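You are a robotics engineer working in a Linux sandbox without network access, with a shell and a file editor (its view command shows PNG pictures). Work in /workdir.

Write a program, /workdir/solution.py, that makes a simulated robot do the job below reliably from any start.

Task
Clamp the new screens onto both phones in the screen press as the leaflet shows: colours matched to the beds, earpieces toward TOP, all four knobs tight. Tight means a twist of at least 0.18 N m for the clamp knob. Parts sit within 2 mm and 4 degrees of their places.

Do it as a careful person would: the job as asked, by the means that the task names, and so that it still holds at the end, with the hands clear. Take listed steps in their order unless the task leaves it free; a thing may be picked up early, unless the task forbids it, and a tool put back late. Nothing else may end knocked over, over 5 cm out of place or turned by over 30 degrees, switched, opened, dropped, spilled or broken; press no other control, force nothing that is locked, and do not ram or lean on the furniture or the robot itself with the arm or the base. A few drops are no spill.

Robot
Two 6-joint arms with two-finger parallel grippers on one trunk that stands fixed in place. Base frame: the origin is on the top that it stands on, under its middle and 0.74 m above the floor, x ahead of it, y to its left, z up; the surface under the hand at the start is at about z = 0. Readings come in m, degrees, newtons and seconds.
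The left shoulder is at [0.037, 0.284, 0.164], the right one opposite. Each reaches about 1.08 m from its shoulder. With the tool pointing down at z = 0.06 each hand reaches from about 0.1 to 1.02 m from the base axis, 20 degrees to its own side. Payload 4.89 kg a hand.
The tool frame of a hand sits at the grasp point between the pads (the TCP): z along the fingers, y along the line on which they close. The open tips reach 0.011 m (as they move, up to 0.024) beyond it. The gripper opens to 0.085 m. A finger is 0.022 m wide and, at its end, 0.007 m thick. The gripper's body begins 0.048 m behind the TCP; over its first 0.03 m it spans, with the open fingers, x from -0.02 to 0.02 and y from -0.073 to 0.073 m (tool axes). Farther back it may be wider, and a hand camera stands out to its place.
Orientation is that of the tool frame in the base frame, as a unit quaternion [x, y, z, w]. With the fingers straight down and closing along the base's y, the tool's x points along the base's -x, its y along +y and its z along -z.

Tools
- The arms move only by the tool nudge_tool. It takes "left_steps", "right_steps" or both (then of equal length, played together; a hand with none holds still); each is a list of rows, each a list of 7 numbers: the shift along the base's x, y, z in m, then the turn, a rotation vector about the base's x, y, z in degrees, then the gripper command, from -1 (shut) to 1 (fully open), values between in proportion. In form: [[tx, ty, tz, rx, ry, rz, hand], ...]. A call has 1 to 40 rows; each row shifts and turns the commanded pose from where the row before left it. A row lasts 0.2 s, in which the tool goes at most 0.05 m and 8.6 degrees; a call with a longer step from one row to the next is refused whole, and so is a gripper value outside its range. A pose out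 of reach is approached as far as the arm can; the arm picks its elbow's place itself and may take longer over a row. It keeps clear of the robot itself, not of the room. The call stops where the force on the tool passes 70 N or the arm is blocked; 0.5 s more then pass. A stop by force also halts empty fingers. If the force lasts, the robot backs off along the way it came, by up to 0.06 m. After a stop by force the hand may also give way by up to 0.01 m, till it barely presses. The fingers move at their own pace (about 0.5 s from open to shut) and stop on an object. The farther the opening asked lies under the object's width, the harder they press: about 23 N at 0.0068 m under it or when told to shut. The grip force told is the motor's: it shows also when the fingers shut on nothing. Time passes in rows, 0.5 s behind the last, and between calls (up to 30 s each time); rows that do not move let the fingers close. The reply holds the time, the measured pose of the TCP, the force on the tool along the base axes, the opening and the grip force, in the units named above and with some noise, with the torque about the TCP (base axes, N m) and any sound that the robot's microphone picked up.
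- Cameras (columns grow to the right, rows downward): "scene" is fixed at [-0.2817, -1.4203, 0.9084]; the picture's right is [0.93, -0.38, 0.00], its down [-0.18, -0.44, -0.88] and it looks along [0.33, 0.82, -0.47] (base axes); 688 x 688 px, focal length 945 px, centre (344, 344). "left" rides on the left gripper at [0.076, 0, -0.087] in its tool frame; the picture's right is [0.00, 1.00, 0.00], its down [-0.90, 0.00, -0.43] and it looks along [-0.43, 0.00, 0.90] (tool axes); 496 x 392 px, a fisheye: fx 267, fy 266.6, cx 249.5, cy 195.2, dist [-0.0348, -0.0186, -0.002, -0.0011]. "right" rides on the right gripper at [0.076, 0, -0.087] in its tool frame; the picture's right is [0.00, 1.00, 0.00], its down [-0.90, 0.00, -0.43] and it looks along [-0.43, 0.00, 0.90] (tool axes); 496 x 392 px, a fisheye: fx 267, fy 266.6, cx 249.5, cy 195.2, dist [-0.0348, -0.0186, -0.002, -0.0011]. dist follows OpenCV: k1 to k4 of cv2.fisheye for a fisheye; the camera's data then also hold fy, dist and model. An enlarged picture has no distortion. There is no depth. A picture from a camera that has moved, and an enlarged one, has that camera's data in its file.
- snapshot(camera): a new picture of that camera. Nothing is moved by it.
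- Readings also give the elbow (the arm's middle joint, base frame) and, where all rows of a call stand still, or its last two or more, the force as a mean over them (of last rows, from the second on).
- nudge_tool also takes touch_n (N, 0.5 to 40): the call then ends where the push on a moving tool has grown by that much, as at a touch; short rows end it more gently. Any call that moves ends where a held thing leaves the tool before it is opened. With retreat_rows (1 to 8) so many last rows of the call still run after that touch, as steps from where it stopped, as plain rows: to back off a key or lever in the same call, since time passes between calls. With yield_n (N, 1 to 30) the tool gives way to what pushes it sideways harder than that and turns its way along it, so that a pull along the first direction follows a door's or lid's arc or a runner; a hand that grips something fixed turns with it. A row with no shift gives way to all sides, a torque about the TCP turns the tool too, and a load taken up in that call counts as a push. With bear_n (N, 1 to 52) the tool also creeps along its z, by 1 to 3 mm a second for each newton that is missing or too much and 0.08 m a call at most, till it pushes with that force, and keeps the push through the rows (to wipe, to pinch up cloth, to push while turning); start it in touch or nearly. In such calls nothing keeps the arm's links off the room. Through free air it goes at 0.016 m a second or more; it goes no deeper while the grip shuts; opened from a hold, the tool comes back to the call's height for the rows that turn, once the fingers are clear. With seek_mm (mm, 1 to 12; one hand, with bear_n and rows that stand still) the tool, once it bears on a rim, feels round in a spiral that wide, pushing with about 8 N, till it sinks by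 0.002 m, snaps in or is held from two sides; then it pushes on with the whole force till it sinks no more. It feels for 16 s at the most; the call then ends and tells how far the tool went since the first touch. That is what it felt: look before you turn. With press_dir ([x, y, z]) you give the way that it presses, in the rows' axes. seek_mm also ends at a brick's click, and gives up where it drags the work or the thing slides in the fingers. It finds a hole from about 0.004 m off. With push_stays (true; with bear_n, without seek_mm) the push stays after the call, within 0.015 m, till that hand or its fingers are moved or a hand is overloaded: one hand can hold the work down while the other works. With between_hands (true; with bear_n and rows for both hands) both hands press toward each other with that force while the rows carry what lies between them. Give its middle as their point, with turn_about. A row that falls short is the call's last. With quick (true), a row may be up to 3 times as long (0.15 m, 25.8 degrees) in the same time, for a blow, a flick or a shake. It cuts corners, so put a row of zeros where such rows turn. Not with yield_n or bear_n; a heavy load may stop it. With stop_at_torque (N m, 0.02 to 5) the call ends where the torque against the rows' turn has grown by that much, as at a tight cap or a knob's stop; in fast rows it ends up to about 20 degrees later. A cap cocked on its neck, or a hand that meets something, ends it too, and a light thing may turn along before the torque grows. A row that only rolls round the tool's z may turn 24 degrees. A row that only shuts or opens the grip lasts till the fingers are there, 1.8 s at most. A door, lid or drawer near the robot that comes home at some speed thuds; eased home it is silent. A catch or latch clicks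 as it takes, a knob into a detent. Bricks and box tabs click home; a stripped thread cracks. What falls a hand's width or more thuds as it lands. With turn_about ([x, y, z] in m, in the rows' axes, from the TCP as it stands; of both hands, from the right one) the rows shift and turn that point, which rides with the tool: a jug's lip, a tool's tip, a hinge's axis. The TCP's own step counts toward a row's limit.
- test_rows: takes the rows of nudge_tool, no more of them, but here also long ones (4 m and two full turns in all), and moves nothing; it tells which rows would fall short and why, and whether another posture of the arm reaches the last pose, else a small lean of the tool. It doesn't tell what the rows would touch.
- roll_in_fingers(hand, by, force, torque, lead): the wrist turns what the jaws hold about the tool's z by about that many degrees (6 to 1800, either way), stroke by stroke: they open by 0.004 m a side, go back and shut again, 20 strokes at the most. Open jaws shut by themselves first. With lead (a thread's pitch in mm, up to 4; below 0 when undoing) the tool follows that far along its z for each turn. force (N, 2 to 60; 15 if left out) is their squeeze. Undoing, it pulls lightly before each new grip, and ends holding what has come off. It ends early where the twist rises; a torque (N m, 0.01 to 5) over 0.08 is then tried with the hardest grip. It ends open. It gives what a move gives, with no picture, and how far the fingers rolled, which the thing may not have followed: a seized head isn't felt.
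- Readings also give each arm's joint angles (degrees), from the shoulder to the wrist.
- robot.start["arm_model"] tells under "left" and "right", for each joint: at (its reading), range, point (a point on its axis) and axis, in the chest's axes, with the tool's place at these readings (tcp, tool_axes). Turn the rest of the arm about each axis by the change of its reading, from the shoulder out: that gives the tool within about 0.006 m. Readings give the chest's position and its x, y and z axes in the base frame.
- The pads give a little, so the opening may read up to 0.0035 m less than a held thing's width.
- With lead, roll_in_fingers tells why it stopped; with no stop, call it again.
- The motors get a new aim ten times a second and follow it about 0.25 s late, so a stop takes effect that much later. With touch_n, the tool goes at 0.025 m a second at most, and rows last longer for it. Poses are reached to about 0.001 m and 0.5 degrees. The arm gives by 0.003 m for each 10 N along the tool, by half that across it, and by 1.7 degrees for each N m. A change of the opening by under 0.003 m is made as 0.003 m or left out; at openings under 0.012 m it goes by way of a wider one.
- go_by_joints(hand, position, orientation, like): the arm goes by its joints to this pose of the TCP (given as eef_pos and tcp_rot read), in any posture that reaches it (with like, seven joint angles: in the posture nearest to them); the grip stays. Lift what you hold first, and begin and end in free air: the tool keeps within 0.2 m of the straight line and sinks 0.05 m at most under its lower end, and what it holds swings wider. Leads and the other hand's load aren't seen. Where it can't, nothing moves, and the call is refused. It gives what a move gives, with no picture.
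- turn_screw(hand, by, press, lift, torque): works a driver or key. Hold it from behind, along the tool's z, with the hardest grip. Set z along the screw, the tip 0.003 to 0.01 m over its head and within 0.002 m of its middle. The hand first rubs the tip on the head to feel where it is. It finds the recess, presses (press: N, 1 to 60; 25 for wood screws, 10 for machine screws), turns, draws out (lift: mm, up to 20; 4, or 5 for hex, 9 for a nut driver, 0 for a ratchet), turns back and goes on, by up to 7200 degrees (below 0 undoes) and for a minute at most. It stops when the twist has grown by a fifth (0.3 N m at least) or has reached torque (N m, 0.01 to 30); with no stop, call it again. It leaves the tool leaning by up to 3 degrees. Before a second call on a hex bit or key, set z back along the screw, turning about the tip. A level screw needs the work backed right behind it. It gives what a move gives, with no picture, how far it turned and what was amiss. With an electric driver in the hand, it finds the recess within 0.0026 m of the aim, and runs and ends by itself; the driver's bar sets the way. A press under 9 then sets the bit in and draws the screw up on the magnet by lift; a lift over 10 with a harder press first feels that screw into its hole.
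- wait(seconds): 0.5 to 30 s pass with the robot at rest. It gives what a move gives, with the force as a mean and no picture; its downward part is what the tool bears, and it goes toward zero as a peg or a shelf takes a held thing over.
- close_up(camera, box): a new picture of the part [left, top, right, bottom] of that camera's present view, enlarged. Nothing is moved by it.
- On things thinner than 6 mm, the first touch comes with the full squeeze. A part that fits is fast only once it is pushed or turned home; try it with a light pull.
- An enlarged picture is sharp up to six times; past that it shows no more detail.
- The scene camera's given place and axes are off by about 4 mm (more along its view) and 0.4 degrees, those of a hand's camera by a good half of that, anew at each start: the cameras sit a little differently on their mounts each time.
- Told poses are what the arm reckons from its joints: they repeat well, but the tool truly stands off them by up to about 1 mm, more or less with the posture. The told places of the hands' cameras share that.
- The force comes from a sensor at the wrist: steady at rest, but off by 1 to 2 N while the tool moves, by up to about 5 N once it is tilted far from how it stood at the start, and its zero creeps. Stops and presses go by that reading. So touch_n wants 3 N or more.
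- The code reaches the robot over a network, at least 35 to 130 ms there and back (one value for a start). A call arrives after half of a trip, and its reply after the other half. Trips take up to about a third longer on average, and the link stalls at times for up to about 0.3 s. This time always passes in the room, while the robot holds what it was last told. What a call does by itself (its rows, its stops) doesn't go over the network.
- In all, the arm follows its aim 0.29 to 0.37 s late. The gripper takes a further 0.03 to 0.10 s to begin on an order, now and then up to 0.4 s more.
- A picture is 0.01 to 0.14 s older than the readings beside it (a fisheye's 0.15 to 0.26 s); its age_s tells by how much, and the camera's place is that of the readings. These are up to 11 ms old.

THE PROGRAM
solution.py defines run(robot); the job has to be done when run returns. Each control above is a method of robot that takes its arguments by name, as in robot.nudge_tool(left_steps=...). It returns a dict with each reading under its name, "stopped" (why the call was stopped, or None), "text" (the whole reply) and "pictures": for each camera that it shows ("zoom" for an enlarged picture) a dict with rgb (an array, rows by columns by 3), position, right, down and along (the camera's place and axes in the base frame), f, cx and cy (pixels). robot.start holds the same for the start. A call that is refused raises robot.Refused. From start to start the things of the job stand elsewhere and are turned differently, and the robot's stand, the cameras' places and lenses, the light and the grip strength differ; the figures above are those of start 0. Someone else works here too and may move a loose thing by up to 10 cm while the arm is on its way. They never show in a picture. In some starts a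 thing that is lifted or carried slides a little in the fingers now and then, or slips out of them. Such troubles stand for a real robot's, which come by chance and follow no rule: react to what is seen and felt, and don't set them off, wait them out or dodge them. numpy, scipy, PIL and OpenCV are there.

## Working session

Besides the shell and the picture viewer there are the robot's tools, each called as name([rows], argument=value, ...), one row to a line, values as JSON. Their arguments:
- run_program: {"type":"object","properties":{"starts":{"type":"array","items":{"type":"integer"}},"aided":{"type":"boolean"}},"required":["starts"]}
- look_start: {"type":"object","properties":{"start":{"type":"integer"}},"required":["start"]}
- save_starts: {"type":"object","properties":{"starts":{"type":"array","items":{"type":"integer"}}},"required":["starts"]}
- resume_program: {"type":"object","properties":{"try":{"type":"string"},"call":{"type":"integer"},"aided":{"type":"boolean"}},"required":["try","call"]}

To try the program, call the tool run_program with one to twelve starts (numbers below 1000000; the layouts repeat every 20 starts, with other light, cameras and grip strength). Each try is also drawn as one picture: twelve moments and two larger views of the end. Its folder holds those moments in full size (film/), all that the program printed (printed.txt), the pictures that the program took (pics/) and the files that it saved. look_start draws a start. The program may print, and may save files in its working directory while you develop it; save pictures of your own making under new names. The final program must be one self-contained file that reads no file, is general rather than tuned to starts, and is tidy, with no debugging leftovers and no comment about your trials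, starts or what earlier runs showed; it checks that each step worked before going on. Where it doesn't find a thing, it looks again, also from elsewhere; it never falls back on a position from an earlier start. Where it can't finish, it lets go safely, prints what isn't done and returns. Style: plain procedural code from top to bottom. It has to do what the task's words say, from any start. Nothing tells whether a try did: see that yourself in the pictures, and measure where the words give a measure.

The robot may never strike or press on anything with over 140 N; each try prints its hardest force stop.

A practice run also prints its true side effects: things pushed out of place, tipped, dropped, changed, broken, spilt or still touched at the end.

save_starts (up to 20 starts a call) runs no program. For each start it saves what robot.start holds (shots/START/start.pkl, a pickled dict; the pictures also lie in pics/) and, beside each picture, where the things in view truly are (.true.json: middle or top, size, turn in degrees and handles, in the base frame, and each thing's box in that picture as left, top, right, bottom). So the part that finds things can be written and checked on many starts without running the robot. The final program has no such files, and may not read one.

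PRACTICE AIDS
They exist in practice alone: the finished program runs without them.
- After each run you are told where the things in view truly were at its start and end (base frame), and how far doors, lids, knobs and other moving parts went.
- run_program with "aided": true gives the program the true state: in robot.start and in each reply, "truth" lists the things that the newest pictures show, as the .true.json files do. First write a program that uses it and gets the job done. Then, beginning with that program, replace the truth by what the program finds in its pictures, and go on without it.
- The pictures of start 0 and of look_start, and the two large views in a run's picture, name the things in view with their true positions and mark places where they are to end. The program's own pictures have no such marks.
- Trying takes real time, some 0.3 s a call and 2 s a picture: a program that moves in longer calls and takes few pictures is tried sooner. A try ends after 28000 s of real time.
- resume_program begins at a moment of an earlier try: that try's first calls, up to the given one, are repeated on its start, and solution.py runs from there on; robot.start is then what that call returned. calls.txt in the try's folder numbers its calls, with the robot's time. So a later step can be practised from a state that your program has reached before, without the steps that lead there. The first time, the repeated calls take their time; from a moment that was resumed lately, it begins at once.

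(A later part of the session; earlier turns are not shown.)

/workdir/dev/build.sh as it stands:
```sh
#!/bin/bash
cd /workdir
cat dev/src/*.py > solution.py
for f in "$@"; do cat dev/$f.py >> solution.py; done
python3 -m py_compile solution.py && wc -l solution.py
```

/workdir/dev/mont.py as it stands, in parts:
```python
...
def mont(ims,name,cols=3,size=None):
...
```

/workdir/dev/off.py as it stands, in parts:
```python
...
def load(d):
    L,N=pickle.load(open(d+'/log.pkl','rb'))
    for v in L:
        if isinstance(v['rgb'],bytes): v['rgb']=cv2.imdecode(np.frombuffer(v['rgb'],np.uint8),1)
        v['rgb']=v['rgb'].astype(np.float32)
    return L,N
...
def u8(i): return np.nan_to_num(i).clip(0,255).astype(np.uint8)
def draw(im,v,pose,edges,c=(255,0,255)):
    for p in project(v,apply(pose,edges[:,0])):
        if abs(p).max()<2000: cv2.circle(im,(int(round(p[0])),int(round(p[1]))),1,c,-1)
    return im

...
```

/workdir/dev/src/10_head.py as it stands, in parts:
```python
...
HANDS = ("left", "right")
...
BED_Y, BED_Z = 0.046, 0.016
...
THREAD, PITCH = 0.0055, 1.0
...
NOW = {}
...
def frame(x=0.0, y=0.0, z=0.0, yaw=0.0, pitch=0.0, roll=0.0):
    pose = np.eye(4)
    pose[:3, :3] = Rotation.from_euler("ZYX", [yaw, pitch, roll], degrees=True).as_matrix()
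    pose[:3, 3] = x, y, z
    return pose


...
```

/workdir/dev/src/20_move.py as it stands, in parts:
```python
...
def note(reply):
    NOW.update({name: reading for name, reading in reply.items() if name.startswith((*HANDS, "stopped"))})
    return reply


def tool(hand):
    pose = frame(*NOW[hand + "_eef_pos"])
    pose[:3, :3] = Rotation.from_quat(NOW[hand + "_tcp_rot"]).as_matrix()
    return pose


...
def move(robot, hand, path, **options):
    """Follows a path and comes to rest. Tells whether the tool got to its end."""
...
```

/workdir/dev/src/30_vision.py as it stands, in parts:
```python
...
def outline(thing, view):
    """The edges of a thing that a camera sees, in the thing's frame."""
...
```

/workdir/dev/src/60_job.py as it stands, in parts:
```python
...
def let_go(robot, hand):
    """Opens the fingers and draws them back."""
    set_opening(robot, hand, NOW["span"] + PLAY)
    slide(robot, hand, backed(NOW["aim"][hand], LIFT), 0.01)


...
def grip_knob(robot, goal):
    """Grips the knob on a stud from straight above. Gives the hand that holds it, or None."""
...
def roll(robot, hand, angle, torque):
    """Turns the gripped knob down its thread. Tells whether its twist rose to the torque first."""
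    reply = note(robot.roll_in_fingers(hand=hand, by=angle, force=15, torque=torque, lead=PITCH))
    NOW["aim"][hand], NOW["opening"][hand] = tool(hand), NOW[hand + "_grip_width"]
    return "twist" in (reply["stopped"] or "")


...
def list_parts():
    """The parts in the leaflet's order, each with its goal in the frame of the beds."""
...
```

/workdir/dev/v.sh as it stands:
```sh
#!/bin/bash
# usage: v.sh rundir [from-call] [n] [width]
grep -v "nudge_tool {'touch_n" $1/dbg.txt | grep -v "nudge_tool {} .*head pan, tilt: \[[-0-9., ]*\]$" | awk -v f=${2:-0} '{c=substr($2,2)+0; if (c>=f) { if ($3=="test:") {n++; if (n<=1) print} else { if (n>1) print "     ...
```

run_program(starts=[121,123,126,132])

```text
start 121: the program ran to its end; ended at 1240 s after 863 calls; force stops 0; side effects: none; picture: runs/022_start121/film.png
truly, at the start (base frame, m): white phone body middle [0.209, 0.283, 0.015], turned -83.0 degrees; white phone screen middle [0.198, 0.37, 0.012], turned -83.0 degrees; rubber pad middle [0.364, 0.303, 0.013], turned -83.0 degrees; pressure plate middle [0.352, 0.391, 0.014], turned -83.0 degrees; clamp bar middle [0.236, 0.556, 0.005], turned -152.0 degrees; black phone body middle [0.271, -0.047, 0.015], turned -84.0 degrees; black phone screen middle [0.281, -0.135, 0.012], turned -84.0 degrees; rubber pad middle [0.426, -0.03, 0.013], turned -84.0 degrees; pressure plate middle [0.436, -0.117, 0.014], turned -84.0 degrees; clamp bar middle [0.539, -0.34, 0.005], turned -46.0 degrees; clamp knob middle [0.32, 0.578, 0.01], turned -170.0 degrees; clamp knob middle [0.486, 0.459, 0.01], turned -92.0 degrees; clamp knob middle [0.23, -0.235, 0.01], turned -95.0 degrees; clamp knob middle [0.402, -0.372, 0.01], turned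 55.0 degrees; press leaflet middle [0.639, 0.177, 0.133], turned -88.0 degrees; ribbed screen rest middle [0.354, -0.082, 0.006], turned -84.0 degrees
truly, at the end (base frame, m): white phone body middle [0.368, 0.181, 0.02], turned -90.0 degrees; white phone screen middle [0.368, 0.181, 0.025], turned -90.0 degrees; rubber pad middle [0.368, 0.181, 0.028], turned -90.0 degrees; pressure plate middle [0.368, 0.181, 0.033], turned -90.0 degrees; clamp bar middle [0.368, 0.181, 0.041], turned -90.0 degrees; black phone body middle [0.368, 0.089, 0.02], turned -90.0 degrees; black phone screen middle [0.368, 0.089, 0.025], turned -90.0 degrees; rubber pad middle [0.369, 0.089, 0.028], turned -90.0 degrees; pressure plate middle [0.368, 0.089, 0.033], turned -90.0 degrees; clamp bar middle [0.539, -0.34, 0.005], turned -46.0 degrees; clamp knob middle [0.32, 0.578, 0.01], turned -170.0 degrees; clamp knob middle [0.486, 0.459, 0.01], turned -92.0 degrees; clamp knob middle [0.23, -0.235, 0.01], turned -95.0 degrees; clamp knob middle [0.402, -0.372, 0.01], turned 55.0 degrees; ribbed screen rest middle [0.354, -0.082, 0.006], turned -84.0 degrees; press leaflet middle [0.639, 0.177, 0.133], turned -88.0 degrees
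Not done: a bar could not be brought to its place. The knobs are not tight. Still to be put in place: bar, knob.

start 123: the program ran to its end; ended at 3888 s after 1627 calls; force stops 0; side effects: none; picture: runs/022_start123/film.png
truly, at the start (base frame, m): white phone body middle [0.177, 0.155, 0.015], turned -98.0 degrees; white phone screen middle [0.19, 0.242, 0.012], turned -98.0 degrees; rubber pad middle [0.332, 0.133, 0.013], turned -98.0 degrees; pressure plate middle [0.344, 0.22, 0.014], turned -98.0 degrees; clamp bar middle [0.484, 0.367, 0.005], turned -18.0 degrees; black phone body middle [0.096, -0.172, 0.015], turned -100.0 degrees; black phone screen middle [0.08, -0.258, 0.012], turned -100.0 degrees; rubber pad middle [0.25, -0.2, 0.013], turned -100.0 degrees; pressure plate middle [0.234, -0.287, 0.014], turned -100.0 degrees; clamp bar middle [0.282, -0.463, 0.005], turned 3.0 degrees; clamp knob middle [0.354, 0.379, 0.01], turned 54.0 degrees; clamp knob middle [0.285, 0.494, 0.01], turned -151.0 degrees; clamp knob middle [0.224, -0.421, 0.01], turned -172.0 degrees; clamp knob middle [0.386, -0.359, 0.01], turned -64.0 degrees; press leaflet middle [0.545, 0.001, 0.133], turned -91.0 degrees; red phone middle [0.296, -0.73, 0.029], turned -90.0 degrees
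truly, at the end (base frame, m): white phone body middle [0.268, 0.031, 0.02], turned -90.0 degrees; white phone screen middle [0.268, 0.031, 0.025], turned -90.0 degrees; rubber pad middle [0.268, 0.031, 0.028], turned -90.0 degrees; pressure plate middle [0.268, 0.031, 0.033], turned -90.0 degrees; clamp bar middle [0.269, 0.031, 0.041], turned -90.0 degrees; black phone body middle [0.268, -0.061, 0.02], turned -90.0 degrees; black phone screen middle [0.268, -0.062, 0.025], turned -90.0 degrees; rubber pad middle [0.268, -0.061, 0.028], turned -90.0 degrees; pressure plate middle [0.268, -0.061, 0.033], turned -90.0 degrees; clamp bar middle [0.268, -0.061, 0.041], turned 90.0 degrees; clamp knob middle [0.184, 0.031, 0.057], turned -57.0 degrees; clamp knob middle [0.352, -0.061, 0.057], turned 151.0 degrees; clamp knob middle [0.184, -0.061, 0.057], turned 139.0 degrees; clamp knob middle [0.352, 0.031, 0.057], turned -117.0 degrees; press leaflet middle [0.545, 0.001, 0.133], turned -91.0 degrees; ribbed screen rest middle [0.261, 0.188, 0.006], turned -98.0 degrees
Not done: a knob does not get tight. The knobs are not tight. Still to be put in place: nothing.

start 126: the program ran to its end; ended at 2369 s after 1127 calls; force stops 0; side effects: none; picture: runs/022_start126/film.png
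truly, at the start (base frame, m): white phone body middle [0.274, 0.284, 0.015], turned -82.0 degrees; white phone screen middle [0.262, 0.371, 0.012], turned -82.0 degrees; rubber pad middle [0.429, 0.306, 0.013], turned -82.0 degrees; pressure plate middle [0.417, 0.393, 0.014], turned -82.0 degrees; clamp bar middle [0.185, 0.517, 0.005], turned -88.0 degrees; black phone body middle [0.24, -0.042, 0.015], turned -94.0 degrees; black phone screen middle [0.233, -0.129, 0.012], turned -94.0 degrees; rubber pad middle [0.395, -0.053, 0.013], turned -94.0 degrees; pressure plate middle [0.389, -0.141, 0.014], turned -94.0 degrees; clamp bar middle [0.381, -0.249, 0.005], turned -90.0 degrees; clamp knob middle [0.351, 0.61, 0.01], turned -153.0 degrees; clamp knob middle [0.464, 0.513, 0.01], turned 125.0 degrees; clamp knob middle [0.337, -0.357, 0.01], turned -26.0 degrees; clamp knob middle [0.174, -0.259, 0.01], turned -74.0 degrees; press leaflet middle [0.651, 0.212, 0.133], turned -90.0 degrees; ribbed screen rest middle [0.346, 0.338, 0.006], turned -82.0 degrees
truly, at the end (base frame, m): white phone body middle [0.368, 0.181, 0.02], turned -90.0 degrees; white phone screen middle [0.368, 0.181, 0.025], turned -90.0 degrees; rubber pad middle [0.368, 0.181, 0.028], turned -90.0 degrees; pressure plate middle [0.368, 0.181, 0.033], turned -90.0 degrees; clamp bar middle [0.369, 0.181, 0.041], turned -90.0 degrees; black phone body middle [0.368, 0.089, 0.02], turned -90.0 degrees; black phone screen middle [0.369, 0.088, 0.025], turned -90.0 degrees; rubber pad middle [0.368, 0.089, 0.028], turned -90.0 degrees; pressure plate middle [0.368, 0.088, 0.033], turned -90.0 degrees; clamp bar middle [0.368, 0.089, 0.041], turned -90.0 degrees; clamp knob middle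 [0.452, 0.181, 0.057], turned 160.0 degrees; clamp knob middle [0.284, 0.181, 0.057], turned 79.0 degrees; clamp knob middle [0.452, 0.089, 0.057], turned -70.0 degrees; clamp knob middle [0.284, 0.089, 0.057], turned -135.0 degrees; ribbed screen rest middle [0.314, -0.091, 0.006], turned -94.0 degrees; press leaflet middle [0.651, 0.212, 0.133], turned -90.0 degrees
Both screens are clamped and all four knobs are tight.

start 132: the program ran to its end; ended at 2749 s after 1331 calls; force stops 0; side effects: none; picture: runs/022_start132/film.png
truly, at the start (base frame, m): white phone body middle [0.133, 0.197, 0.015], turned -82.0 degrees; white phone screen middle [0.121, 0.284, 0.012], turned -82.0 degrees; rubber pad middle [0.288, 0.219, 0.013], turned -82.0 degrees; pressure plate middle [0.275, 0.306, 0.014], turned -82.0 degrees; clamp bar middle [0.256, 0.526, 0.005], turned -152.0 degrees; black phone body middle [0.127, -0.142, 0.015], turned -84.0 degrees; black phone screen middle [0.136, -0.23, 0.012], turned -84.0 degrees; rubber pad middle [0.282, -0.126, 0.013], turned -84.0 degrees; pressure plate middle [0.291, -0.214, 0.014], turned -84.0 degrees; clamp bar middle [0.219, -0.469, 0.005], turned 99.0 degrees; clamp knob middle [0.473, 0.409, 0.01], turned 153.0 degrees; clamp knob middle [0.145, 0.516, 0.01], turned 10.0 degrees; clamp knob middle [0.406, -0.249, 0.01], turned -57.0 degrees; clamp knob middle [-0.001, -0.251, 0.01], turned -157.0 degrees; press leaflet middle [0.491, 0.027, 0.133], turned -92.0 degrees; ribbed screen rest middle [0.209, -0.178, 0.006], turned -84.0 degrees
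truly, at the end (base frame, m): white phone body middle [0.218, 0.081, 0.02], turned -90.0 degrees; white phone screen middle [0.218, 0.08, 0.025], turned -90.0 degrees; rubber pad middle [0.218, 0.081, 0.028], turned -90.0 degrees; pressure plate middle [0.218, 0.081, 0.033], turned -90.0 degrees; clamp bar middle [0.219, 0.081, 0.041], turned -90.0 degrees; black phone body middle [0.218, -0.011, 0.02], turned -90.0 degrees; black phone screen middle [0.218, -0.011, 0.025], turned -90.0 degrees; rubber pad middle [0.218, -0.011, 0.028], turned -90.0 degrees; pressure plate middle [0.218, -0.012, 0.033], turned -90.0 degrees; clamp bar middle [0.218, -0.011, 0.041], turned 90.0 degrees; clamp knob middle [0.302, -0.011, 0.057], turned 109.0 degrees; clamp knob middle [0.134, -0.011, 0.057], turned -32.0 degrees; clamp knob middle [0.302, 0.081, 0.057], turned -99.0 degrees; clamp knob middle [0.134, 0.081, 0.057], turned 148.0 degrees; press leaflet middle [0.491, 0.027, 0.133], turned -92.0 degrees; ribbed screen rest middle [0.209, -0.178, 0.006], turned -84.0 degrees
Both screens are clamped and all four knobs are tight.
```

```bash
cd /workdir && grep -n "bar" runs/022_start121/dbg.txt | head -30; dev/v.sh runs/022_start121 480 90 220
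```

```text
2: 107.8 #59 LOOSE v15 knob(0.231,-0.236,v8.9) pad(0.424,-0.032,v8.7) plate(0.433,-0.119,v7.3) pad(0.366,0.295,v7.2) body(0.269,-0.055,v6.9) body(0.213,0.282,v5.5) plate(0.354,0.382,v5.2) knob(0.485,0.457,v5.1) knob(0.402,-0.375,v5.0) knob(0.320,0.574,v4.0) screen(0.282,-0.134,v3.6) screen(0.195,0.367,v3.3) bar(0.535,-0.339,v2.0) bar(0.236,0.550,v1.3)
83: 640.2 #421 CHOOSE bar None [236.3 550.2 10.0 118.0 0.0 0.0] ('left', '[18.2 -0.0 18.1 -0.0 15.0 0.0]', '[366.9 180.4 47.6 179.9 0.0 0.0]') cpu 28
87: 683.7 #439 CHOOSE bar None [235.9 555.8 11.0 117.4 1.0 -4.6] ('right', '[-4.0 0.0 18.4 180.0 30.0 0.0]', '[368.7 180.5 47.7 179.8 0.0 0.0]') cpu 30
95: 734.1 #473 CHOOSE bar None [368.8 180.4 47.1 179.9 0.3 4.0] ('right', '[0.0 -0.0 16.1 180.0 0.0 0.0]', '[368.7 180.5 47.7 179.8 0.0 0.0]') cpu 33
103: 776.7 #506 CHOOSE bar None [368.8 180.7 47.4 179.7 -0.6 5.0] ('right', '[-0.0 0.0 16.1 180.0 0.0 0.0]', '[368.7 180.5 47.7 179.8 0.0 0.0]') cpu 36
111: 821.4 #542 CHOOSE bar None [368.8 180.3 48.0 179.5 -0.8 4.6] ('right', '[0.0 -0.0 16.1 180.0 0.0 0.0]', '[368.7 180.5 47.7 179.8 0.0 0.0]') cpu 39
119: 858.7 #572 CHOOSE bar None [368.8 180.5 46.8 179.7 -0.0 6.1] ('right', '[1.8 0.0 18.1 180.0 15.0 0.0]', '[368.7 180.5 47.7 179.8 0.0 0.0]') cpu 41
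122: 865.7 #580 CHOOSE bar None [368.7 180.3 46.7 179.6 -0.1 10.6] ('right', '[-68.2 0.0 18.1 180.0 15.0 0.0]', '[368.7 180.5 47.7 179.8 0.0 0.0]') cpu 42
130: 900.8 #608 CHOOSE bar None [369.0 181.0 46.7 179.7 0.7 5.9] ('right', '[-1.8 -0.0 18.1 0.0 15.0 0.0]', '[368.7 180.5 47.7 179.8 0.0 0.0]') cpu 44
141: 953.8 #648 CHOOSE bar None [368.9 180.7 48.0 -180.0 0.6 -5.6] ('right', '[-0.0 0.0 16.1 180.0 0.0 0.0]', '[368.7 180.5 47.7 179.8 0.0 0.0]') cpu 48
149: 996.6 #679 CHOOSE bar None [369.0 180.6 46.8 179.9 -0.2 5.8] ('right', '[-1.8 -0.0 18.1 0.0 15.0 -0.0]', '[368.7 180.5 47.7 179.8 0.0 0.0]') cpu 51
157:1045.8 #715 CHOOSE bar None [369.2 180.8 47.8 179.8 -0.0 -5.8] ('right', '[0.0 0.0 16.1 180.0 0.0 0.0]', '[368.7 180.5 47.7 179.8 0.0 0.0]') cpu 55
165:1086.0 #744 CHOOSE bar None [369.1 181.1 48.6 179.8 -0.5 4.5] ('right', '[0.0 -0.0 16.1 180.0 0.0 0.0]', '[368.7 180.5 47.7 179.8 0.0 0.0]') cpu 58
173:1127.8 #777 CHOOSE bar None [368.9 180.5 47.3 179.9 -0.1 6.2] ('right', '[0.0 0.0 16.1 180.0 0.0 0.0]', '[368.7 180.5 47.7 179.8 0.0 0.0]') cpu 61
181:1172.9 #813 CHOOSE bar None [368.9 181.4 47.7 179.9 0.1 5.6] ('right', '[-0.0 0.0 16.1 180.0 0.0 0.0]', '[368.7 180.5 47.7 179.8 0.0 0.0]') cpu 64
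189:1215.5 #847 CHOOSE bar None [369.0 180.7 47.8 179.9 -0.1 5.7] ('right', '[0.0 -0.0 16.1 180.0 0.0 0.0]', '[368.7 180.5 47.7 179.8 0.0 0.0]') cpu 67
192:1222.1 #855 CHOOSE bar None [368.9 180.8 46.7 -180.0 0.7 10.2] ('right', '[-24.1 0.0 18.4 180.0 30.0 0.0]', '[368.7 180.5 47.7 179.8 0.0 0.0]') cpu 68
 758.7 #490  pick True 0.0158
 760.7 #493  grip v85 True [-0.1 0.4 0.9 0.1 -0.5 0.0] ((126, 0.91), (126, 0.91))
 768.1 #496  lower True [-0.2  0.3 -0.2] 0.47
 776.7 #504  sight v87 ('[368.8 180.7 47.4 179.7 -0.6 5.0]', 'rel', '[-0.0 -0.1 -0.4 -0.2 -0.6 5.0]') ((240, 0.79), (240, 0.79))
 776.7 #506 CHOOSE bar None [368.8 180.7 47.4 179.7 -0.6 5.0] ('right', '[-0.0 0.0 16.1 180.0 0.0 0.0]', '[368.7 180.5 47.7 179.8 0.0 0.0]') cpu 36
 783.2 #512  sight v89 ('[368.5 180.4 46.3 179.8 0.4 1.3]', 'rel', '[0.2 0.2 -1.1 0.0 1.0 -3.7]') ((182, 0.72), (208, 0.75))
 799.6 #523  pick True 0.0158
 801.5 #526  grip v90 True [-0.2 0.1 0.9 -0.1 -0.6 -0.1] ((112, 0.87), (112, 0.87))
 812.8 #532  lower True [ 0.   0.2 -0.4] 0.33
 821.4 #540  sight v92 ('[368.8 180.3 48.0 179.5 -0.8 4.6]', 'rel', '[-0.1 0.2 0.3 -0.3 -0.8 4.6]') ((170, 0.71), (170, 0.71))
 821.4 #542 CHOOSE bar None [368.8 180.3 48.0 179.5 -0.8 4.6] ('right', '[0.0 -0.0 16.1 180.0 0.0 0.0]', '[368.7 180.5 47.7 179.8 0.0 0.0]') cpu 39
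 827.9 #548  sight v94 ('[368.9 180.3 47.0 179.7 0.3 0.3]', 'rel', '[-0.1 -0.0 -1.0 0.1 1.0 -4.2]') ((166, 0.7), (228, 0.78))
 842.0 #557  pick True 0.0158
 844.0 #560  grip v95 True [-0.1 0.4 0.5 -0.0 -0.8 -0.0] ((120, 0.89), (120, 0.89))
 850.2 #562  lower True [ 0.1  0.2 -0.1] 0.43
 858.7 #570  sight v97 ('[368.8 180.5 46.8 179.7 -0.0 6.1]', 'rel', '[-0.1 0.0 -1.0 -0.1 -0.0 6.1]') ((230, 0.78), (230, 0.78))
 858.7 #572 CHOOSE bar None [368.8 180.5 46.8 179.7 -0.0 6.1] ('right', '[1.8 0.0 18.1 180.0 15.0 0.0]', '[368.7 180.5 47.7 179.8 0.0 0.0]') cpu 41
 865.7 #578  sight v99 ('[368.7 180.3 46.7 179.6 -0.1 10.6]', 'rel', '[0.0 0.2 -0.1 -0.0 -0.1 4.5]') ((190, 0.73), (190, 0.73))
 865.7 #578  pick False 0.0284
 865.7 #580 CHOOSE bar None [368.7 180.3 46.7 179.6 -0.1 10.6] ('right', '[-68.2 0.0 18.1 180.0 15.0 0.0]', '[368.7 180.5 47.7 179.8 0.0 0.0]') cpu 42
 872.5 #586  sight v101 ('[368.4 180.7 46.7 179.8 0.6 -0.4]', 'rel', '[0.4 -0.4 0.1 0.0 0.8 -11.0]') ((188, 0.74), (243, 0.81))
 884.4 #593  pick True 0.0158
 886.4 #596  grip v102 True [0.6 0.3 1.7 -0.2 -0.7 0.0] ((100, 0.97), (100, 0.97))
 892.3 #598  lower True [-0.1  0.4  0.3] 0.24
 900.8 #606  sight v104 ('[369.0 181.0 46.7 179.7 0.7 5.9]', 'rel', '[-0.2 -0.5 -1.1 -0.1 0.7 5.9]') ((244, 0.81), (248, 0.82))
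 900.8 #608 CHOOSE bar None [369.0 181.0 46.7 179.7 0.7 5.9] ('right', '[-1.8 -0.0 18.1 0.0 15.0 0.0]', '[368.7 180.5 47.7 179.8 0.0 0.0]') cpu 44
 910.9 #614  sight v106 ('[369.1 181.1 46.6 179.6 0.5 1.9]', 'rel', '[-0.1 -0.1 -0.1 -0.1 -0.2 -4.0]') ((124, 0.67), (164, 0.7))
 922.3 #621  pick True 0.0158
 924.3 #624  grip v107 True [0.2 -0.3 0.9 0.0 -0.3 -0.0] ((44, 0.64), (44, 0.64))
 933.0 #630  lower False [ 0.3  0.1 24.5] 0.26
 936.4 #634  grip v108 True [0.4 -0.0 0.9 0.1 0.1 -0.0] ((46, 0.65), (46, 0.65))
 945.1 #638  lower True [-0.4  0.7  1.4] 0.28
 953.8 #646  sight v110 ('[368.9 180.7 48.0 -180.0 0.6 -5.6]', 'rel', '[-0.2 -0.2 0.3 0.2 0.6 -5.6]') ((82, 0.62), (178, 0.72))
 953.8 #648 CHOOSE bar None [368.9 180.7 48.0 -180.0 0.6 -5.6] ('right', '[-0.0 0.0 16.1 180.0 0.0 0.0]', '[368.7 180.5 47.7 179.8 0.0 0.0]') cpu 48
 964.3 #654  sight v112 ('[369.5 180.5 48.1 -179.9 -0.2 0.9]', 'rel', '[-0.6 0.2 0.1 -0.0 -0.8 6.5]') ((228, 0.78), (228, 0.78))
 977.3 #662  pick True 0.0158
 979.3 #665  grip v113 True [-0.3 0.5 0.1 -0.3 -0.3 -0.0] ((124, 0.91), (124, 0.91))
 988.0 #669  lower True [ 0.5  0.2 -0.3] 0.08
 996.6 #677  sight v115 ('[369.0 180.6 46.8 179.9 -0.2 5.8]', 'rel', '[-0.2 -0.1 -0.9 0.0 -0.2 5.8]') ((216, 0.76), (218, 0.77))
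 996.6 #679 CHOOSE bar None [369.0 180.6 46.8 179.9 -0.2 5.8] ('right', '[-1.8 -0.0 18.1 0.0 15.0 -0.0]', '[368.7 180.5 47.7 179.8 0.0 0.0]') cpu 51
1007.8 #685  sight v117 ('[368.5 180.8 47.4 179.8 0.4 2.1]', 'rel', '[0.5 -0.1 0.6 -0.1 0.5 -3.6]') ((180, 0.72), (180, 0.72))
1024.2 #696  pick True 0.0158
1026.1 #699  grip v118 True [0.2 -0.2 0.9 -0.1 -0.2 -0.0] ((44, 0.64), (44, 0.64))
1037.2 #705  lower True [0.1 0.3 1.6] 0.08
1045.8 #713  sight v120 ('[369.2 180.8 47.8 179.8 -0.0 -5.8]', 'rel', '[-0.5 -0.2 0.1 -0.0 -0.0 -5.8]') ((184, 0.73), (192, 0.74))
1045.8 #715 CHOOSE bar None [369.2 180.8 47.8 179.8 -0.0 -5.8] ('right', '[0.0 0.0 16.1 180.0 0.0 0.0]', '[368.7 180.5 47.7 179.8 0.0 0.0]') cpu 55
1056.6 #721  sight v122 ('[369.5 180.4 49.1 179.9 -0.2 0.6]', 'rel', '[-0.3 0.2 1.3 0.0 -0.2 6.4]') ((200, 0.75), (204, 0.75))
1068.0 #728  pick True 0.0158
1070.0 #731  grip v123 True [-0.3 0.1 -0.5 -0.0 -0.5 0.0] ((124, 0.91), (124, 0.91))
1077.4 #734  lower True [0.4 0.4 0. ] 0.4
1086.0 #742  sight v125 ('[369.1 181.1 48.6 179.8 -0.5 4.5]', 'rel', '[-0.4 -0.6 0.9 -0.0 -0.5 4.5]') ((176, 0.72), (176, 0.72))
1086.0 #744 CHOOSE bar None [369.1 181.1 48.6 179.8 -0.5 4.5] ('right', '[0.0 -0.0 16.1 180.0 0.0 0.0]', '[368.7 180.5 47.7 179.8 0.0 0.0]') cpu 58
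1092.5 #750  sight v127 ('[369.1 181.0 46.9 179.9 -0.0 0.7]', 'rel', '[0.0 0.0 -1.6 0.0 0.5 -3.9]') ((170, 0.71), (230, 0.78))
1109.6 #761  pick True 0.0158
1111.5 #764  grip v128 True [0.2 0.4 0.5 -0.1 -0.5 -0.0] ((118, 0.89), (118, 0.89))
1119.1 #767  lower True [ 0.3  0.2 -0.2] 0.18
1127.8 #775  sight v130 ('[368.9 180.5 47.3 179.9 -0.1 6.2]', 'rel', '[-0.2 0.0 -0.4 0.0 -0.1 6.2]') ((212, 0.76), (212, 0.76))
1127.8 #777 CHOOSE bar None [368.9 180.5 47.3 179.9 -0.1 6.2] ('right', '[0.0 0.0 16.1 180.0 0.0 0.0]', '[368.7 180.5 47.7 179.8 0.0 0.0]') cpu 61
1134.3 #783  sight v132 ('[368.9 180.5 47.2 179.9 0.0 2.2]', 'rel', '[-0.0 -0.0 -0.1 -0.0 0.1 -4.0]') ((170, 0.71), (202, 0.75))
1151.2 #794  pick True 0.0158
1153.1 #797  grip v133 True [-0.0 -0.3 0.5 -0.0 -0.5 -0.1] ((128, 0.92), (128, 0.92))
1164.3 #803  lower True [0.4 0.8 0.8] 0.25
1172.9 #811  sight v135 ('[368.9 181.4 47.7 179.9 0.1 5.6]', 'rel', '[-0.2 -0.9 -0.0 0.1 0.1 5.6]') ((210, 0.76), (220, 0.77))
1172.9 #813 CHOOSE bar None [368.9 181.4 47.7 179.9 0.1 5.6] ('right', '[-0.0 0.0 16.1 180.0 0.0 0.0]', '[368.7 180.5 47.7 179.8 0.0 0.0]') cpu 64
1179.4 #819  sight v137 ('[368.8 181.4 46.7 179.9 0.2 1.8]', 'rel', '[0.1 -0.1 -1.0 0.0 0.1 -3.9]') ((182, 0.72), (208, 0.75))
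1196.3 #830  pick True 0.0158
1198.2 #833  grip v138 True [-0.4 -0.1 0.9 -0.2 -0.7 -0.1] ((128, 0.92), (128, 0.92))
1207.0 #837  lower True [ 0.4  0.3 -0.2] 0.09
1215.5 #845  sight v140 ('[369.0 180.7 47.8 179.9 -0.1 5.7]', 'rel', '[-0.3 -0.2 0.1 0.1 -0.1 5.7]') ((226, 0.78), (234, 0.79))
1215.5 #847 CHOOSE bar None [369.0 180.7 47.8 179.9 -0.1 5.7] ('right', '[0.0 -0.0 16.1 180.0 0.0 0.0]', '[368.7 180.5 47.7 179.8 0.0 0.0]') cpu 67
1222.1 #853  sight v142 ('[368.9 180.8 46.7 -180.0 0.7 10.2]', 'rel', '[0.2 -0.2 -1.0 0.0 0.8 4.5]') ((186, 0.73), (196, 0.74))
1222.1 #853  pick False 0.0284
1222.1 #855 CHOOSE bar None [368.9 180.8 46.7 -180.0 0.7 10.2] ('right', '[-24.1 0.0 18.4 180.0 30.0 0.0]', '[368.7 180.5 47.7 179.8 0.0 0.0]') cpu 68
1231.2 #861  sight v144 ('[368.6 180.7 46.7 -180.0 0.6 14.8]', 'rel', '[0.3 0.1 -0.0 0.0 -0.1 4.6]') ((104, 0.63), (108, 0.63))
1231.2 #861  pick False 0.0284
1239.5 #863 END tests 246 cpu 69
```

```bash
cd /workdir && grep "roll_in" runs/022_start123/dbg.txt | cut -c1-420 | sed -e "s/roll_in_fingers//" -e "s/'hand'://; s/'force': 15, //; s/, 'lead': 1.0//" | awk 'NR<=26 || NR>74' | cut -c1-330
```

```text
1102.8 #684      { 'left', 'by': 900, 'torque': 0.08} [0.1846, 0.0312, 0.0764] 0.042 [-0.1, -1.0, 0.2] fingers rolled: 900.0 | strokes: 6 | 
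1164.5 #685      { 'left', 'by': 900, 'torque': 0.08} [0.1845, 0.0313, 0.0728] 0.0416 [0.5, -1.1, 0.1] fingers rolled: 900.0 | strokes: 6 | 
1297.6 #731      { 'right', 'by': 900, 'torque': 0.08} [0.3516, 0.0308, 0.0761] 0.0416 [0.1, -0.3, 0.0] fingers rolled: 900.0 | strokes: 6 | 
1357.3 #732      { 'right', 'by': 900, 'torque': 0.08} [0.3521, 0.0309, 0.0734] 0.0412 [-0.6, 0.0, -0.3] fingers rolled: 900.0 | strokes: 6 | 
1483.5 #774      { 'left', 'by': 900, 'torque': 0.08} [0.1846, -0.0607, 0.0771] 0.0412 [0.3, -0.3, 0.3] fingers rolled: 900.0 | strokes: 6 | 
1543.5 #775      { 'left', 'by': 900, 'torque': 0.08} [0.1846, -0.0608, 0.0745] 0.0412 [0.1, -0.9, -0.5] fingers rolled: 900.0 | strokes: 6 | 
1671.2 #819      { 'left', 'by': 900, 'torque': 0.08} [0.3518, -0.061, 0.0768] 0.0416 [0.2, -0.5, 0.1] fingers rolled: 900.0 | strokes: 6 | 
1731.1 #820      { 'left', 'by': 900, 'torque': 0.08} [0.3522, -0.0605, 0.0739] 0.0412 [0.3, -0.6, 0.0] fingers rolled: 900.0 | strokes: 6 | 
1759.7 #832      { 'left', 'by': 180, 'torque': 0.35} [0.1842, 0.0312, 0.0787] 0.042 [0.3, -0.3, 0.5] fingers rolled: 180.0 | strokes: 2 | 
1788.8 #844      { 'left', 'by': 180, 'torque': 0.35} [0.3524, 0.0317, 0.0794] 0.042 [0.2, -0.9, 0.4] fingers rolled: 180.0 | strokes: 2 | 
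1816.9 #856      { 'left', 'by': 180, 'torque': 0.35} [0.1845, -0.0608, 0.0786] 0.0416 [0.6, -0.7, 0.4] fingers rolled: 180.0 | strokes: 2 | 
1845.6 #868      { 'left', 'by': 180, 'torque': 0.35} [0.3524, -0.0607, 0.0797] 0.0416 [0.2, -0.7, 0.2] fingers rolled: 180.0 | strokes: 2 | 
1868.8 #876      { 'left', 'by': 180, 'torque': 0.35} [0.1841, 0.0313, 0.0789] 0.042 [0.3, -0.6, 1.1] fingers rolled: 180.0 | strokes: 2 | 
1898.3 #888      { 'left', 'by': 180, 'torque': 0.35} [0.3524, 0.0315, 0.0786] 0.042 [0.4, -1.3, 0.6] fingers rolled: 180.0 | strokes: 2 | 
1923.7 #898      { 'left', 'by': 180, 'torque': 0.35} [0.1839, -0.0617, 0.0792] 0.0416 [0.4, -0.6, -0.5] fingers rolled: 180.0 | strokes: 2 | 
1952.6 #910      { 'left', 'by': 180, 'torque': 0.35} [0.3523, -0.0605, 0.0792] 0.0416 [0.5, -1.0, 0.2] fingers rolled: 180.0 | strokes: 2 | 
1980.8 #920      { 'left', 'by': 180, 'torque': 0.35} [0.1841, 0.0314, 0.079] 0.0416 [0.3, -0.7, 0.2] fingers rolled: 180.0 | strokes: 2 | 
2007.7 #930      { 'left', 'by': 180, 'torque': 0.35} [0.3523, 0.0312, 0.079] 0.0424 [0.5, -1.0, 0.2] fingers rolled: 180.0 | strokes: 2 | 
2037.0 #942      { 'left', 'by': 180, 'torque': 0.35} [0.1843, -0.0609, 0.079] 0.042 [0.4, -0.8, 0.4] fingers rolled: 180.0 | strokes: 2 | 
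2066.9 #954      { 'left', 'by': 180, 'torque': 0.35} [0.3525, -0.0609, 0.0788] 0.0412 [0.6, -0.7, 0.4] fingers rolled: 180.0 | strokes: 2 | 
2106.1 #966      { 'left', 'by': 180, 'torque': 0.35} [0.1846, 0.0317, 0.081] 0.0412 [0.1, -1.5, -0.5] fingers rolled: 180.0 | strokes: 3 | 
2134.6 #978      { 'left', 'by': 180, 'torque': 0.35} [0.352, 0.0311, 0.0799] 0.042 [-0.5, -0.3, 0.5] fingers rolled: 180.0 | strokes: 2 | 
2161.9 #987      { 'left', 'by': 180, 'torque': 0.35} [0.1848, -0.0607, 0.079] 0.0416 [-0.1, -1.3, -0.4] fingers rolled: 180.0 | strokes: 2 | 
2192.6 #999      { 'left', 'by': 180, 'torque': 0.35} [0.351, -0.0635, 0.0791] 0.042 [0.3, -0.9, -0.5] fingers rolled: 180.0 | strokes: 2 | 
2230.9 #1011      { 'left', 'by': 180, 'torque': 0.35} [0.184, 0.0311, 0.0791] 0.0424 [0.4, -0.7, -0.1] fingers rolled: 180.0 | strokes: 3 | 
2269.5 #1023      { 'left', 'by': 180, 'torque': 0.35} [0.3522, 0.0314, 0.0788] 0.042 [0.3, -1.0, 0.1] fingers rolled: 180.0 | strokes: 3 | 
3732.3 #1563      { 'left', 'by': 180, 'torque': 0.35} [0.1847, -0.0608, 0.0793] 0.0424 [0.2, -0.1, -0.2] fingers rolled: 180.0 | strokes: 2 | 
3761.6 #1575      { 'left', 'by': 180, 'torque': 0.35} [0.3523, -0.0605, 0.079] 0.0424 [0.1, -0.2, -0.4] fingers rolled: 180.0 | strokes: 2 | 
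3791.7 #1587      { 'left', 'by': 180, 'torque': 0.35} [0.1843, 0.0313, 0.0799] 0.042 [0.5, -0.6, -0.9] fingers rolled: 180.0 | strokes: 2 | 
3821.6 #1599      { 'left', 'by': 180, 'torque': 0.35} [0.3522, 0.0315, 0.0793] 0.042 [0.7, -0.3, -0.9] fingers rolled: 180.0 | strokes: 2 | 
3850.2 #1611      { 'left', 'by': 180, 'torque': 0.35} [0.1842, -0.0608, 0.0786] 0.0424 [0.0, -0.5, 0.1] fingers rolled: 180.0 | strokes: 2 | 
3880.1 #1623      { 'left', 'by': 180, 'torque': 0.35} [0.3524, -0.0609, 0.0789] 0.042 [0.0, -0.1, -0.5] fingers rolled: 180.0 | strokes: 2 | 
```

```bash
cd /workdir && for k in 123 126 132; do echo == $k; grep "roll_in" runs/022_start$k/dbg.txt | sed -e "s/roll_in_fingers//" -e "s/'hand'://; s/'force': 15, //; s/, 'lead': 1.0//" | awk 'NR>8' | sed -e 's/.*} \[\([-0-9.]*\), \([-0-9.]*\),.*fingers rolled/\1 \2/' | cut -c1-110 | awk '{printf "%s%s", $3" "$6" "$8" "$9" "$10" "$16" "$17" "$18, (NR%4==0)?"\n":" ;; "}'; done; cat dev/off.py; cat dev/exp3.py | head -60
```

```text
== 123
180.0 2       ;; 180.0 2       ;; 180.0 2       ;; 180.0 2      
180.0 2       ;; 180.0 2       ;; 180.0 2       ;; 180.0 2      
180.0 2       ;; 180.0 2       ;; 180.0 2       ;; 180.0 2      
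180.0 3       ;; 180.0 2       ;; 180.0 2       ;; 180.0 2      
180.0 3       ;; 180.0 3       ;; 180.0 3       ;; 180.0 2      
180.0 2       ;; 180.0 2       ;; 180.0 3       ;; 180.0 2      
180.0 3       ;; 180.0 2       ;; 180.0 2       ;; 180.0 2      
180.0 2       ;; 180.0 3       ;; 180.0 2       ;; 180.0 2      
180.0 2       ;; 180.0 2       ;; 180.0 2       ;; 180.0 2      
180.0 2       ;; 180.0 2       ;; 180.0 2       ;; 180.0 3      
180.0 2       ;; 180.0 2       ;; 180.0 2       ;; 180.0 2      
180.0 2       ;; 180.0 2       ;; 180.0 2       ;; 180.0 2      
180.0 2       ;; 180.0 2       ;; 180.0 2       ;; 180.0 2      
180.0 2       ;; 180.0 2       ;; 180.0 3       ;; 180.0 2      
180.0 2       ;; 180.0 2       ;; 180.0 2       ;; 180.0 2      
53.0 2 stopped: the twist the torque asked ;; 180.0 2       ;; 180.0 3       ;; 180.0 2      
180.0 2       ;; 180.0 2       ;; 180.0 2       ;; 180.0 2      
180.0 2       ;; 180.0 2       ;; 180.0 2       ;; 180.0 2      
== 126
180.0 2       ;; 180.0 2       ;; 180.0 2       ;; 180.0 2      
180.0 2       ;; 180.0 2       ;; 180.0 2       ;; 180.0 2      
61.0 3 stopped: the twist the torque asked ;; 26.0 2 stopped: the twist the torque asked ;; 46.0 2 stopped: the twist the torque asked ;; 44.0 2 stopped: the twist the torque asked
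0.0 2 stopped: the twist the torque asked ;; 0.0 2 stopped: the twist the torque asked ;; 8.0 2 stopped: the twist the torque asked ;; 0.0 2 stopped: the twist the torque asked
== 132
180.0 2       ;; 180.0 2       ;; 180.0 2       ;; 180.0 2      
180.0 2       ;; 180.0 2       ;; 180.0 2       ;; 180.0 2      
27.0 2 stopped: the twist the torque asked ;; 30.0 2 stopped: the twist the torque asked ;; 180.0 2       ;; 180.0 2      
7.0 2 stopped: the twist the torque asked ;; 0.0 2 stopped: the twist the torque asked ;; 20.0 2 stopped: the twist the torque asked ;; 0.0 2 stopped: the twist the torque asked
0.0 2 stopped: the twist the torque asked ;; 0.0 2 stopped: the twist the torque asked ;; 0.0 2 stopped: the twist the torque asked ;; 0.0 2 stopped: the twist the torque asked
import pickle,sys,glob,time,numpy as np,cv2
sys.path.insert(0,'/workdir/dev'); from mont import mont
np.set_printoptions(precision=3,suppress=True,linewidth=200)
for f in sorted(glob.glob('/workdir/dev/src/*.py')): exec(compile(open(f).read(),f,'exec'))
LAY=pickle.load(open('/workdir/dev/layouts.pkl','rb'))
NAMES={'white phone body':('body','white'),'black phone body':('body','black'),'white phone screen':('screen','white'),'black phone screen':('screen','black'),'rubber pad':('pad',None),'pressure plate':('plate',None),'clamp bar':('bar',None),'clamp knob':('knob',None)}
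def truth(k):
    return [dict(kind=NAMES[t['name']][0],colour=NAMES[t['name']][1],pose=frame(*t['centre'][:2],t['foot_top_z'][1],t['yaw']+90)) for t in LAY[k%20] if t['name'] in NAMES]
def load(d):
    L,N=pickle.load(open(d+'/log.pkl','rb'))
    for v in L:
        if isinstance(v['rgb'],bytes): v['rgb']=cv2.imdecode(np.frombuffer(v['rgb'],np.uint8),1)
        v['rgb']=v['rgb'].astype(np.float32)
    return L,N
def show(p): return (p[:3,3]*1000).round(2).tolist()+angles(p).round(2).tolist()
def u8(i): return np.nan_to_num(i).clip(0,255).astype(np.uint8)
def draw(im,v,pose,edges,c=(255,0,255)):
    for p in project(v,apply(pose,edges[:,0])):
        if abs(p).max()<2000: cv2.circle(im,(int(round(p[0])),int(round(p[1]))),1,c,-1)
    return im

def load_b(d):
    L,N=load(d)
    g={h:white_balance([v for v in L if v['hand']==h and v['tag'] in('survey','_run','run')][:8] or L) for h in HANDS}
    return [balanced(v,g[v['hand']]) for v in L],N

def _run(robot):
    N = _pickle.load(open('/workdir/runs/019_start106/log.pkl', 'rb'))[1]
    NOW.update({k: v for k, v in N.items() if not k.startswith('_')})
    note(robot.start)
    NOW.update(aim={h: tool(h) for h in HANDS}, working='left', opening=dict.fromkeys(HANDS, 0.085), loose=[], placed=[])
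    hand = 'right'
    use(robot, hand)
    def true(name, near):
        t = min((t for t in robot.snapshot(camera='scene')['truth'] if name in t['name']), key=lambda t: norm(np.array(t['centre'][:2]) - near))
        return t
    spots = [np.array([0.337, -0.357]), np.array([0.5, -0.42])]
    at = spots[0]
    set_opening(robot, hand, 0.04)
    drops = 0
    for i in range(40):
        t = true('knob', at) if i == 0 or lost else dict(centre=[*at, 0.01], tilt=0)
        if i and lost: print(i, 'LOST', t)
        if t['tilt'] > 5:
            for yaw in (0, 90, 180):
                if travel(robot, hand, frame(*t['centre'][:2], 0.1, yaw - 60) @ DOWN): look(robot, hand, corners(frame(*t['centre'][:2], 0.02), 0.06, 0.06))
            drops += 1
            if drops == 2: break
            t = true('knob', np.array([0.174, -0.259]))
        pose = frame(*t['centre'][:2], t['centre'][2] + 0.01)
        hold = frame(z=-0.015 + finger_reach(0.028)) @ DOWN
        thing = dict(kind='knob', colour=None, pose=pose)
        travel(robot, hand, backed(pose @ hold, 0.04))
        lost = True; at = np.array(t['centre'][:2])
        if not pick(robot, hand, thing, hold):
            print(i, 'pick failed'); continue
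        to = frame(*spots[(i + 1) % 2], 0.02)
        ok = travel(robot, hand, raised(to, 0.05) @ hold)
        at = tool(hand)[:2, 3]
        if not holding(hand, 'knob'):
            print(i, 'lost in carry', at); set_opening(robot, hand, 0.04); continue
        measure_grip(robot, hand, 'knob')
        slide(robot, hand, raised(to, 0.01) @ hold)
        slide(robot, hand, raised(to, -0.003) @ hold, 0.002, touch_n=4)
        let_go(robot, hand, 'knob')
        lost = False
```

```bash
cd /workdir && cat > dev/exp4.py <<'EOF'

def _run(robot):
    N = _pickle.load(open('/workdir/runs/022_start123/log.pkl', 'rb'))[1]
    NOW.update({k: v for k, v in N.items() if not k.startswith('_')})
    note(robot.start)
    NOW.update(aim={h: tool(h) for h in HANDS}, working='left', opening=dict(left=NOW['left_grip_width'], right=NOW['right_grip_width']))
    let_go(robot, 'left')
    knobs = list_parts()[-4:]
    for knob in knobs:
        hand = grip_knob(robot, knob['goal'])
        print(hand, NOW[hand + '_grip_force'], NOW[hand + '_grip_width'], NOW[hand + '_ft_torque'])
        out = []
        for i in range(10):
            move(robot, hand, [NOW['aim'][hand] @ frame(yaw=2 if i < 4 else 8)])
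            out.append(NOW[hand + '_ft_torque'][2])
        print(out)
        let_go(robot, hand)
    for knob in knobs[:2]:
        for force in (15, 30, 60):
            hand = grip_knob(robot, knob['goal'])
            r = note(robot.roll_in_fingers(hand=hand, by=90, force=force, torque=0.27, lead=PITCH))
            print(force, r['text'].split('fingers rolled')[-1].replace('\n', ' | '))
            NOW["aim"][hand], NOW["opening"][hand] = tool(hand), NOW[hand + "_grip_width"]
            let_go(robot, hand)
EOF
dev/build.sh dbg exp4; sed -n 995,1001p runs/022_start123/calls.txt | cut -c1-150
```

```text
1415 solution.py
995 2177.5 s nudge_tool
996 2178.8 s nudge_tool
997 2181.0 s nudge_tool
998 2182.5 s nudge_tool
999 2192.6 s roll_in_fingers
1000 2193.9 s nudge_tool
1001 2195.8 s nudge_tool
```

resume_program(try="runs/022_start123", call=999)

```text
start 123: the program ran to its end; ended at 2503 s after 154 calls; force stops 0; side effects: none; picture: runs/023_start123/film.png
truly, at the start (base frame, m): white phone body middle [0.177, 0.155, 0.015], turned -98.0 degrees; white phone screen middle [0.19, 0.242, 0.012], turned -98.0 degrees; rubber pad middle [0.332, 0.133, 0.013], turned -98.0 degrees; pressure plate middle [0.344, 0.22, 0.014], turned -98.0 degrees; clamp bar middle [0.484, 0.367, 0.005], turned -18.0 degrees; black phone body middle [0.096, -0.172, 0.015], turned -100.0 degrees; black phone screen middle [0.08, -0.258, 0.012], turned -100.0 degrees; rubber pad middle [0.25, -0.2, 0.013], turned -100.0 degrees; pressure plate middle [0.234, -0.287, 0.014], turned -100.0 degrees; clamp bar middle [0.282, -0.463, 0.005], turned 3.0 degrees; clamp knob middle [0.354, 0.379, 0.01], turned 54.0 degrees; clamp knob middle [0.285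, 0.494, 0.01], turned -151.0 degrees; clamp knob middle [0.224, -0.421, 0.01], turned -172.0 degrees; clamp knob middle [0.386, -0.359, 0.01], turned -64.0 degrees; press leaflet middle [0.545, 0.001, 0.133], turned -91.0 degrees; red phone middle [0.296, -0.73, 0.029], turned -90.0 degrees
truly, at the end (base frame, m): white phone body middle [0.268, 0.031, 0.02], turned -90.0 degrees; white phone screen middle [0.268, 0.031, 0.025], turned -90.0 degrees; rubber pad middle [0.268, 0.031, 0.028], turned -90.0 degrees; pressure plate middle [0.268, 0.031, 0.033], turned -90.0 degrees; clamp bar middle [0.269, 0.031, 0.041], turned -90.0 degrees; black phone body middle [0.268, -0.061, 0.02], turned -90.0 degrees; black phone screen middle [0.268, -0.062, 0.025], turned -90.0 degrees; rubber pad middle [0.268, -0.061, 0.028], turned -90.0 degrees; pressure plate middle [0.268, -0.061, 0.033], turned -90.0 degrees; clamp bar middle [0.268, -0.061, 0.041], turned 90.0 degrees; clamp knob middle [0.184, 0.031, 0.057], turned -35.0 degrees; clamp knob middle [0.352, -0.061, 0.057], turned 160.0 degrees; clamp knob middle [0.184, -0.061, 0.057], turned 150.0 degrees; clamp knob middle [0.352, 0.031, 0.057], turned -95.0 degrees; press leaflet middle [0.545, 0.001, 0.133], turned -91.0 degrees; ribbed screen rest middle [0.261, 0.188, 0.006], turned -98.0 degrees
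left 20.5 0.028 [0.0, -0.02, 0.05]
[0.05, 0.06, 0.04, 0.09, 0.18, 0.18, 0.12, 0.03, 0.14, 0.16]
left 21.3 0.0276 [0.18, 0.14, 0.04]
[0.2, 0.18, 0.18, 0.13, 0.06, 0.2, 0.17, 0.12, 0.04, 0.28]
left 20.6 0.0272 [0.15, 0.02, -0.01]
[0.14, 0.19, 0.29, 0.22, 0.15, 0.12, 0.05, 0.22, 0.15, 0.07]
left 21.0 0.0276 [0.17, 0.16, -0.03]
[0.07, 0.06, 0.05, 0.13, 0.21, 0.14, 0.07, 0.2, 0.19, 0.15]
15 : 1.0 | strokes: 2 | stopped: the twist at the wrist rose to the torque asked for
30 : 90.0 | strokes: 4
60 : 16.0 | strokes: 2 | stopped: the twist at the wrist rose to the torque asked for
15 : 21.0 | strokes: 2 | stopped: the twist at the wrist rose to the torque asked for
30 : 1.0 | strokes: 2 | stopped: the twist at the wrist rose to the torque asked for
60 : 1.0 | strokes: 2 | stopped: the twist at the wrist rose to the torque asked for
```

```bash
cd /workdir && cat > dev/t20.py <<'EOF'
exec(open('/workdir/dev/off.py').read())
L,N=load('runs/022_start121')
ims=[]
for i in (86,87,96,97):
    v=L[i]
    goal=N['beds'][v['hand']]@frame(0,BED_Y*1,0.031)
    goal=min([N['beds'][v['hand']]@frame(0,BED_Y*s,0.031) for s in (1,-1)],key=lambda p:abs(p[1,3]-0.1805))
    th=dict(kind='bar',colour=None,pose=goal)
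    im=u8(v['rgb']).copy()
    print(im.shape, v['tag'])
    im=cv2.resize(im,None,fx=2,fy=2,interpolation=cv2.INTER_CUBIC)
    v2=dict(v,f=v['f']*2,cx=v['cx']*2+.5,cy=v['cy']*2+.5)
    ims.append(draw(im,v2,goal,outline(th,v)))
mont(ims,'bar',2) if 0 else None
import inspect; print(inspect.signature(mont))
for i,im in enumerate(ims): cv2.imwrite(f'pics/bar{i}.png',im[...,::-1])
EOF
python3 dev/t20.py
```

```text
(496, 496, 3) sight
(496, 496, 3) sight
(496, 496, 3) sight
(496, 496, 3) sight
(ims, name, cols=3, size=None)
```

```bash
cd /workdir && python3 - <<'EOF'
import cv2,numpy as np
ims=[cv2.imread(f'pics/bar{i}.png') for i in range(2)]
cv2.imwrite('pics/barm.png',np.hstack(ims))
EOF
cat runs/023_start123/dbg.txt | grep -v touch_n | cut -c1-220 | head -30
```

```text
2345.6 #96     roll_in_fingers {'hand': 'left', 'by': 90, 'force': 15, 'torque': 0.27, 'lead': 1.0} [0.1842, 0.0312, 0.0795] 0.0424 [-0.1, -0.5, 0.2] fingers rolled: 1.0 | strokes: 2 | stopped: the twist at the wrist ros
2383.0 #104     roll_in_fingers {'hand': 'left', 'by': 90, 'force': 30, 'torque': 0.27, 'lead': 1.0} [0.1841, 0.0314, 0.0804] 0.042 [0.1, -0.6, -0.2] fingers rolled: 90.0 | strokes: 4 | 
2413.9 #116     roll_in_fingers {'hand': 'left', 'by': 90, 'force': 60, 'torque': 0.27, 'lead': 1.0} [0.1846, 0.0312, 0.0796] 0.0428 [-0.1, -0.9, -0.3] fingers rolled: 16.0 | strokes: 2 | stopped: the twist at the wrist 
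2443.8 #128     roll_in_fingers {'hand': 'left', 'by': 90, 'force': 15, 'torque': 0.27, 'lead': 1.0} [0.3521, 0.0313, 0.0792] 0.0424 [0.1, -0.2, 0.1] fingers rolled: 21.0 | strokes: 2 | stopped: the twist at the wrist ro
2471.9 #140     roll_in_fingers {'hand': 'left', 'by': 90, 'force': 30, 'torque': 0.27, 'lead': 1.0} [0.3523, 0.0314, 0.0797] 0.0416 [0.0, -0.7, -0.1] fingers rolled: 1.0 | strokes: 2 | stopped: the twist at the wrist ro
2499.9 #152     roll_in_fingers {'hand': 'left', 'by': 90, 'force': 60, 'torque': 0.27, 'lead': 1.0} [0.3525, 0.0313, 0.0796] 0.0416 [-0.1, -0.8, -0.2] fingers rolled: 1.0 | strokes: 2 | stopped: the twist at the wrist r
2503.0 #154 END tests 10 cpu 1
```

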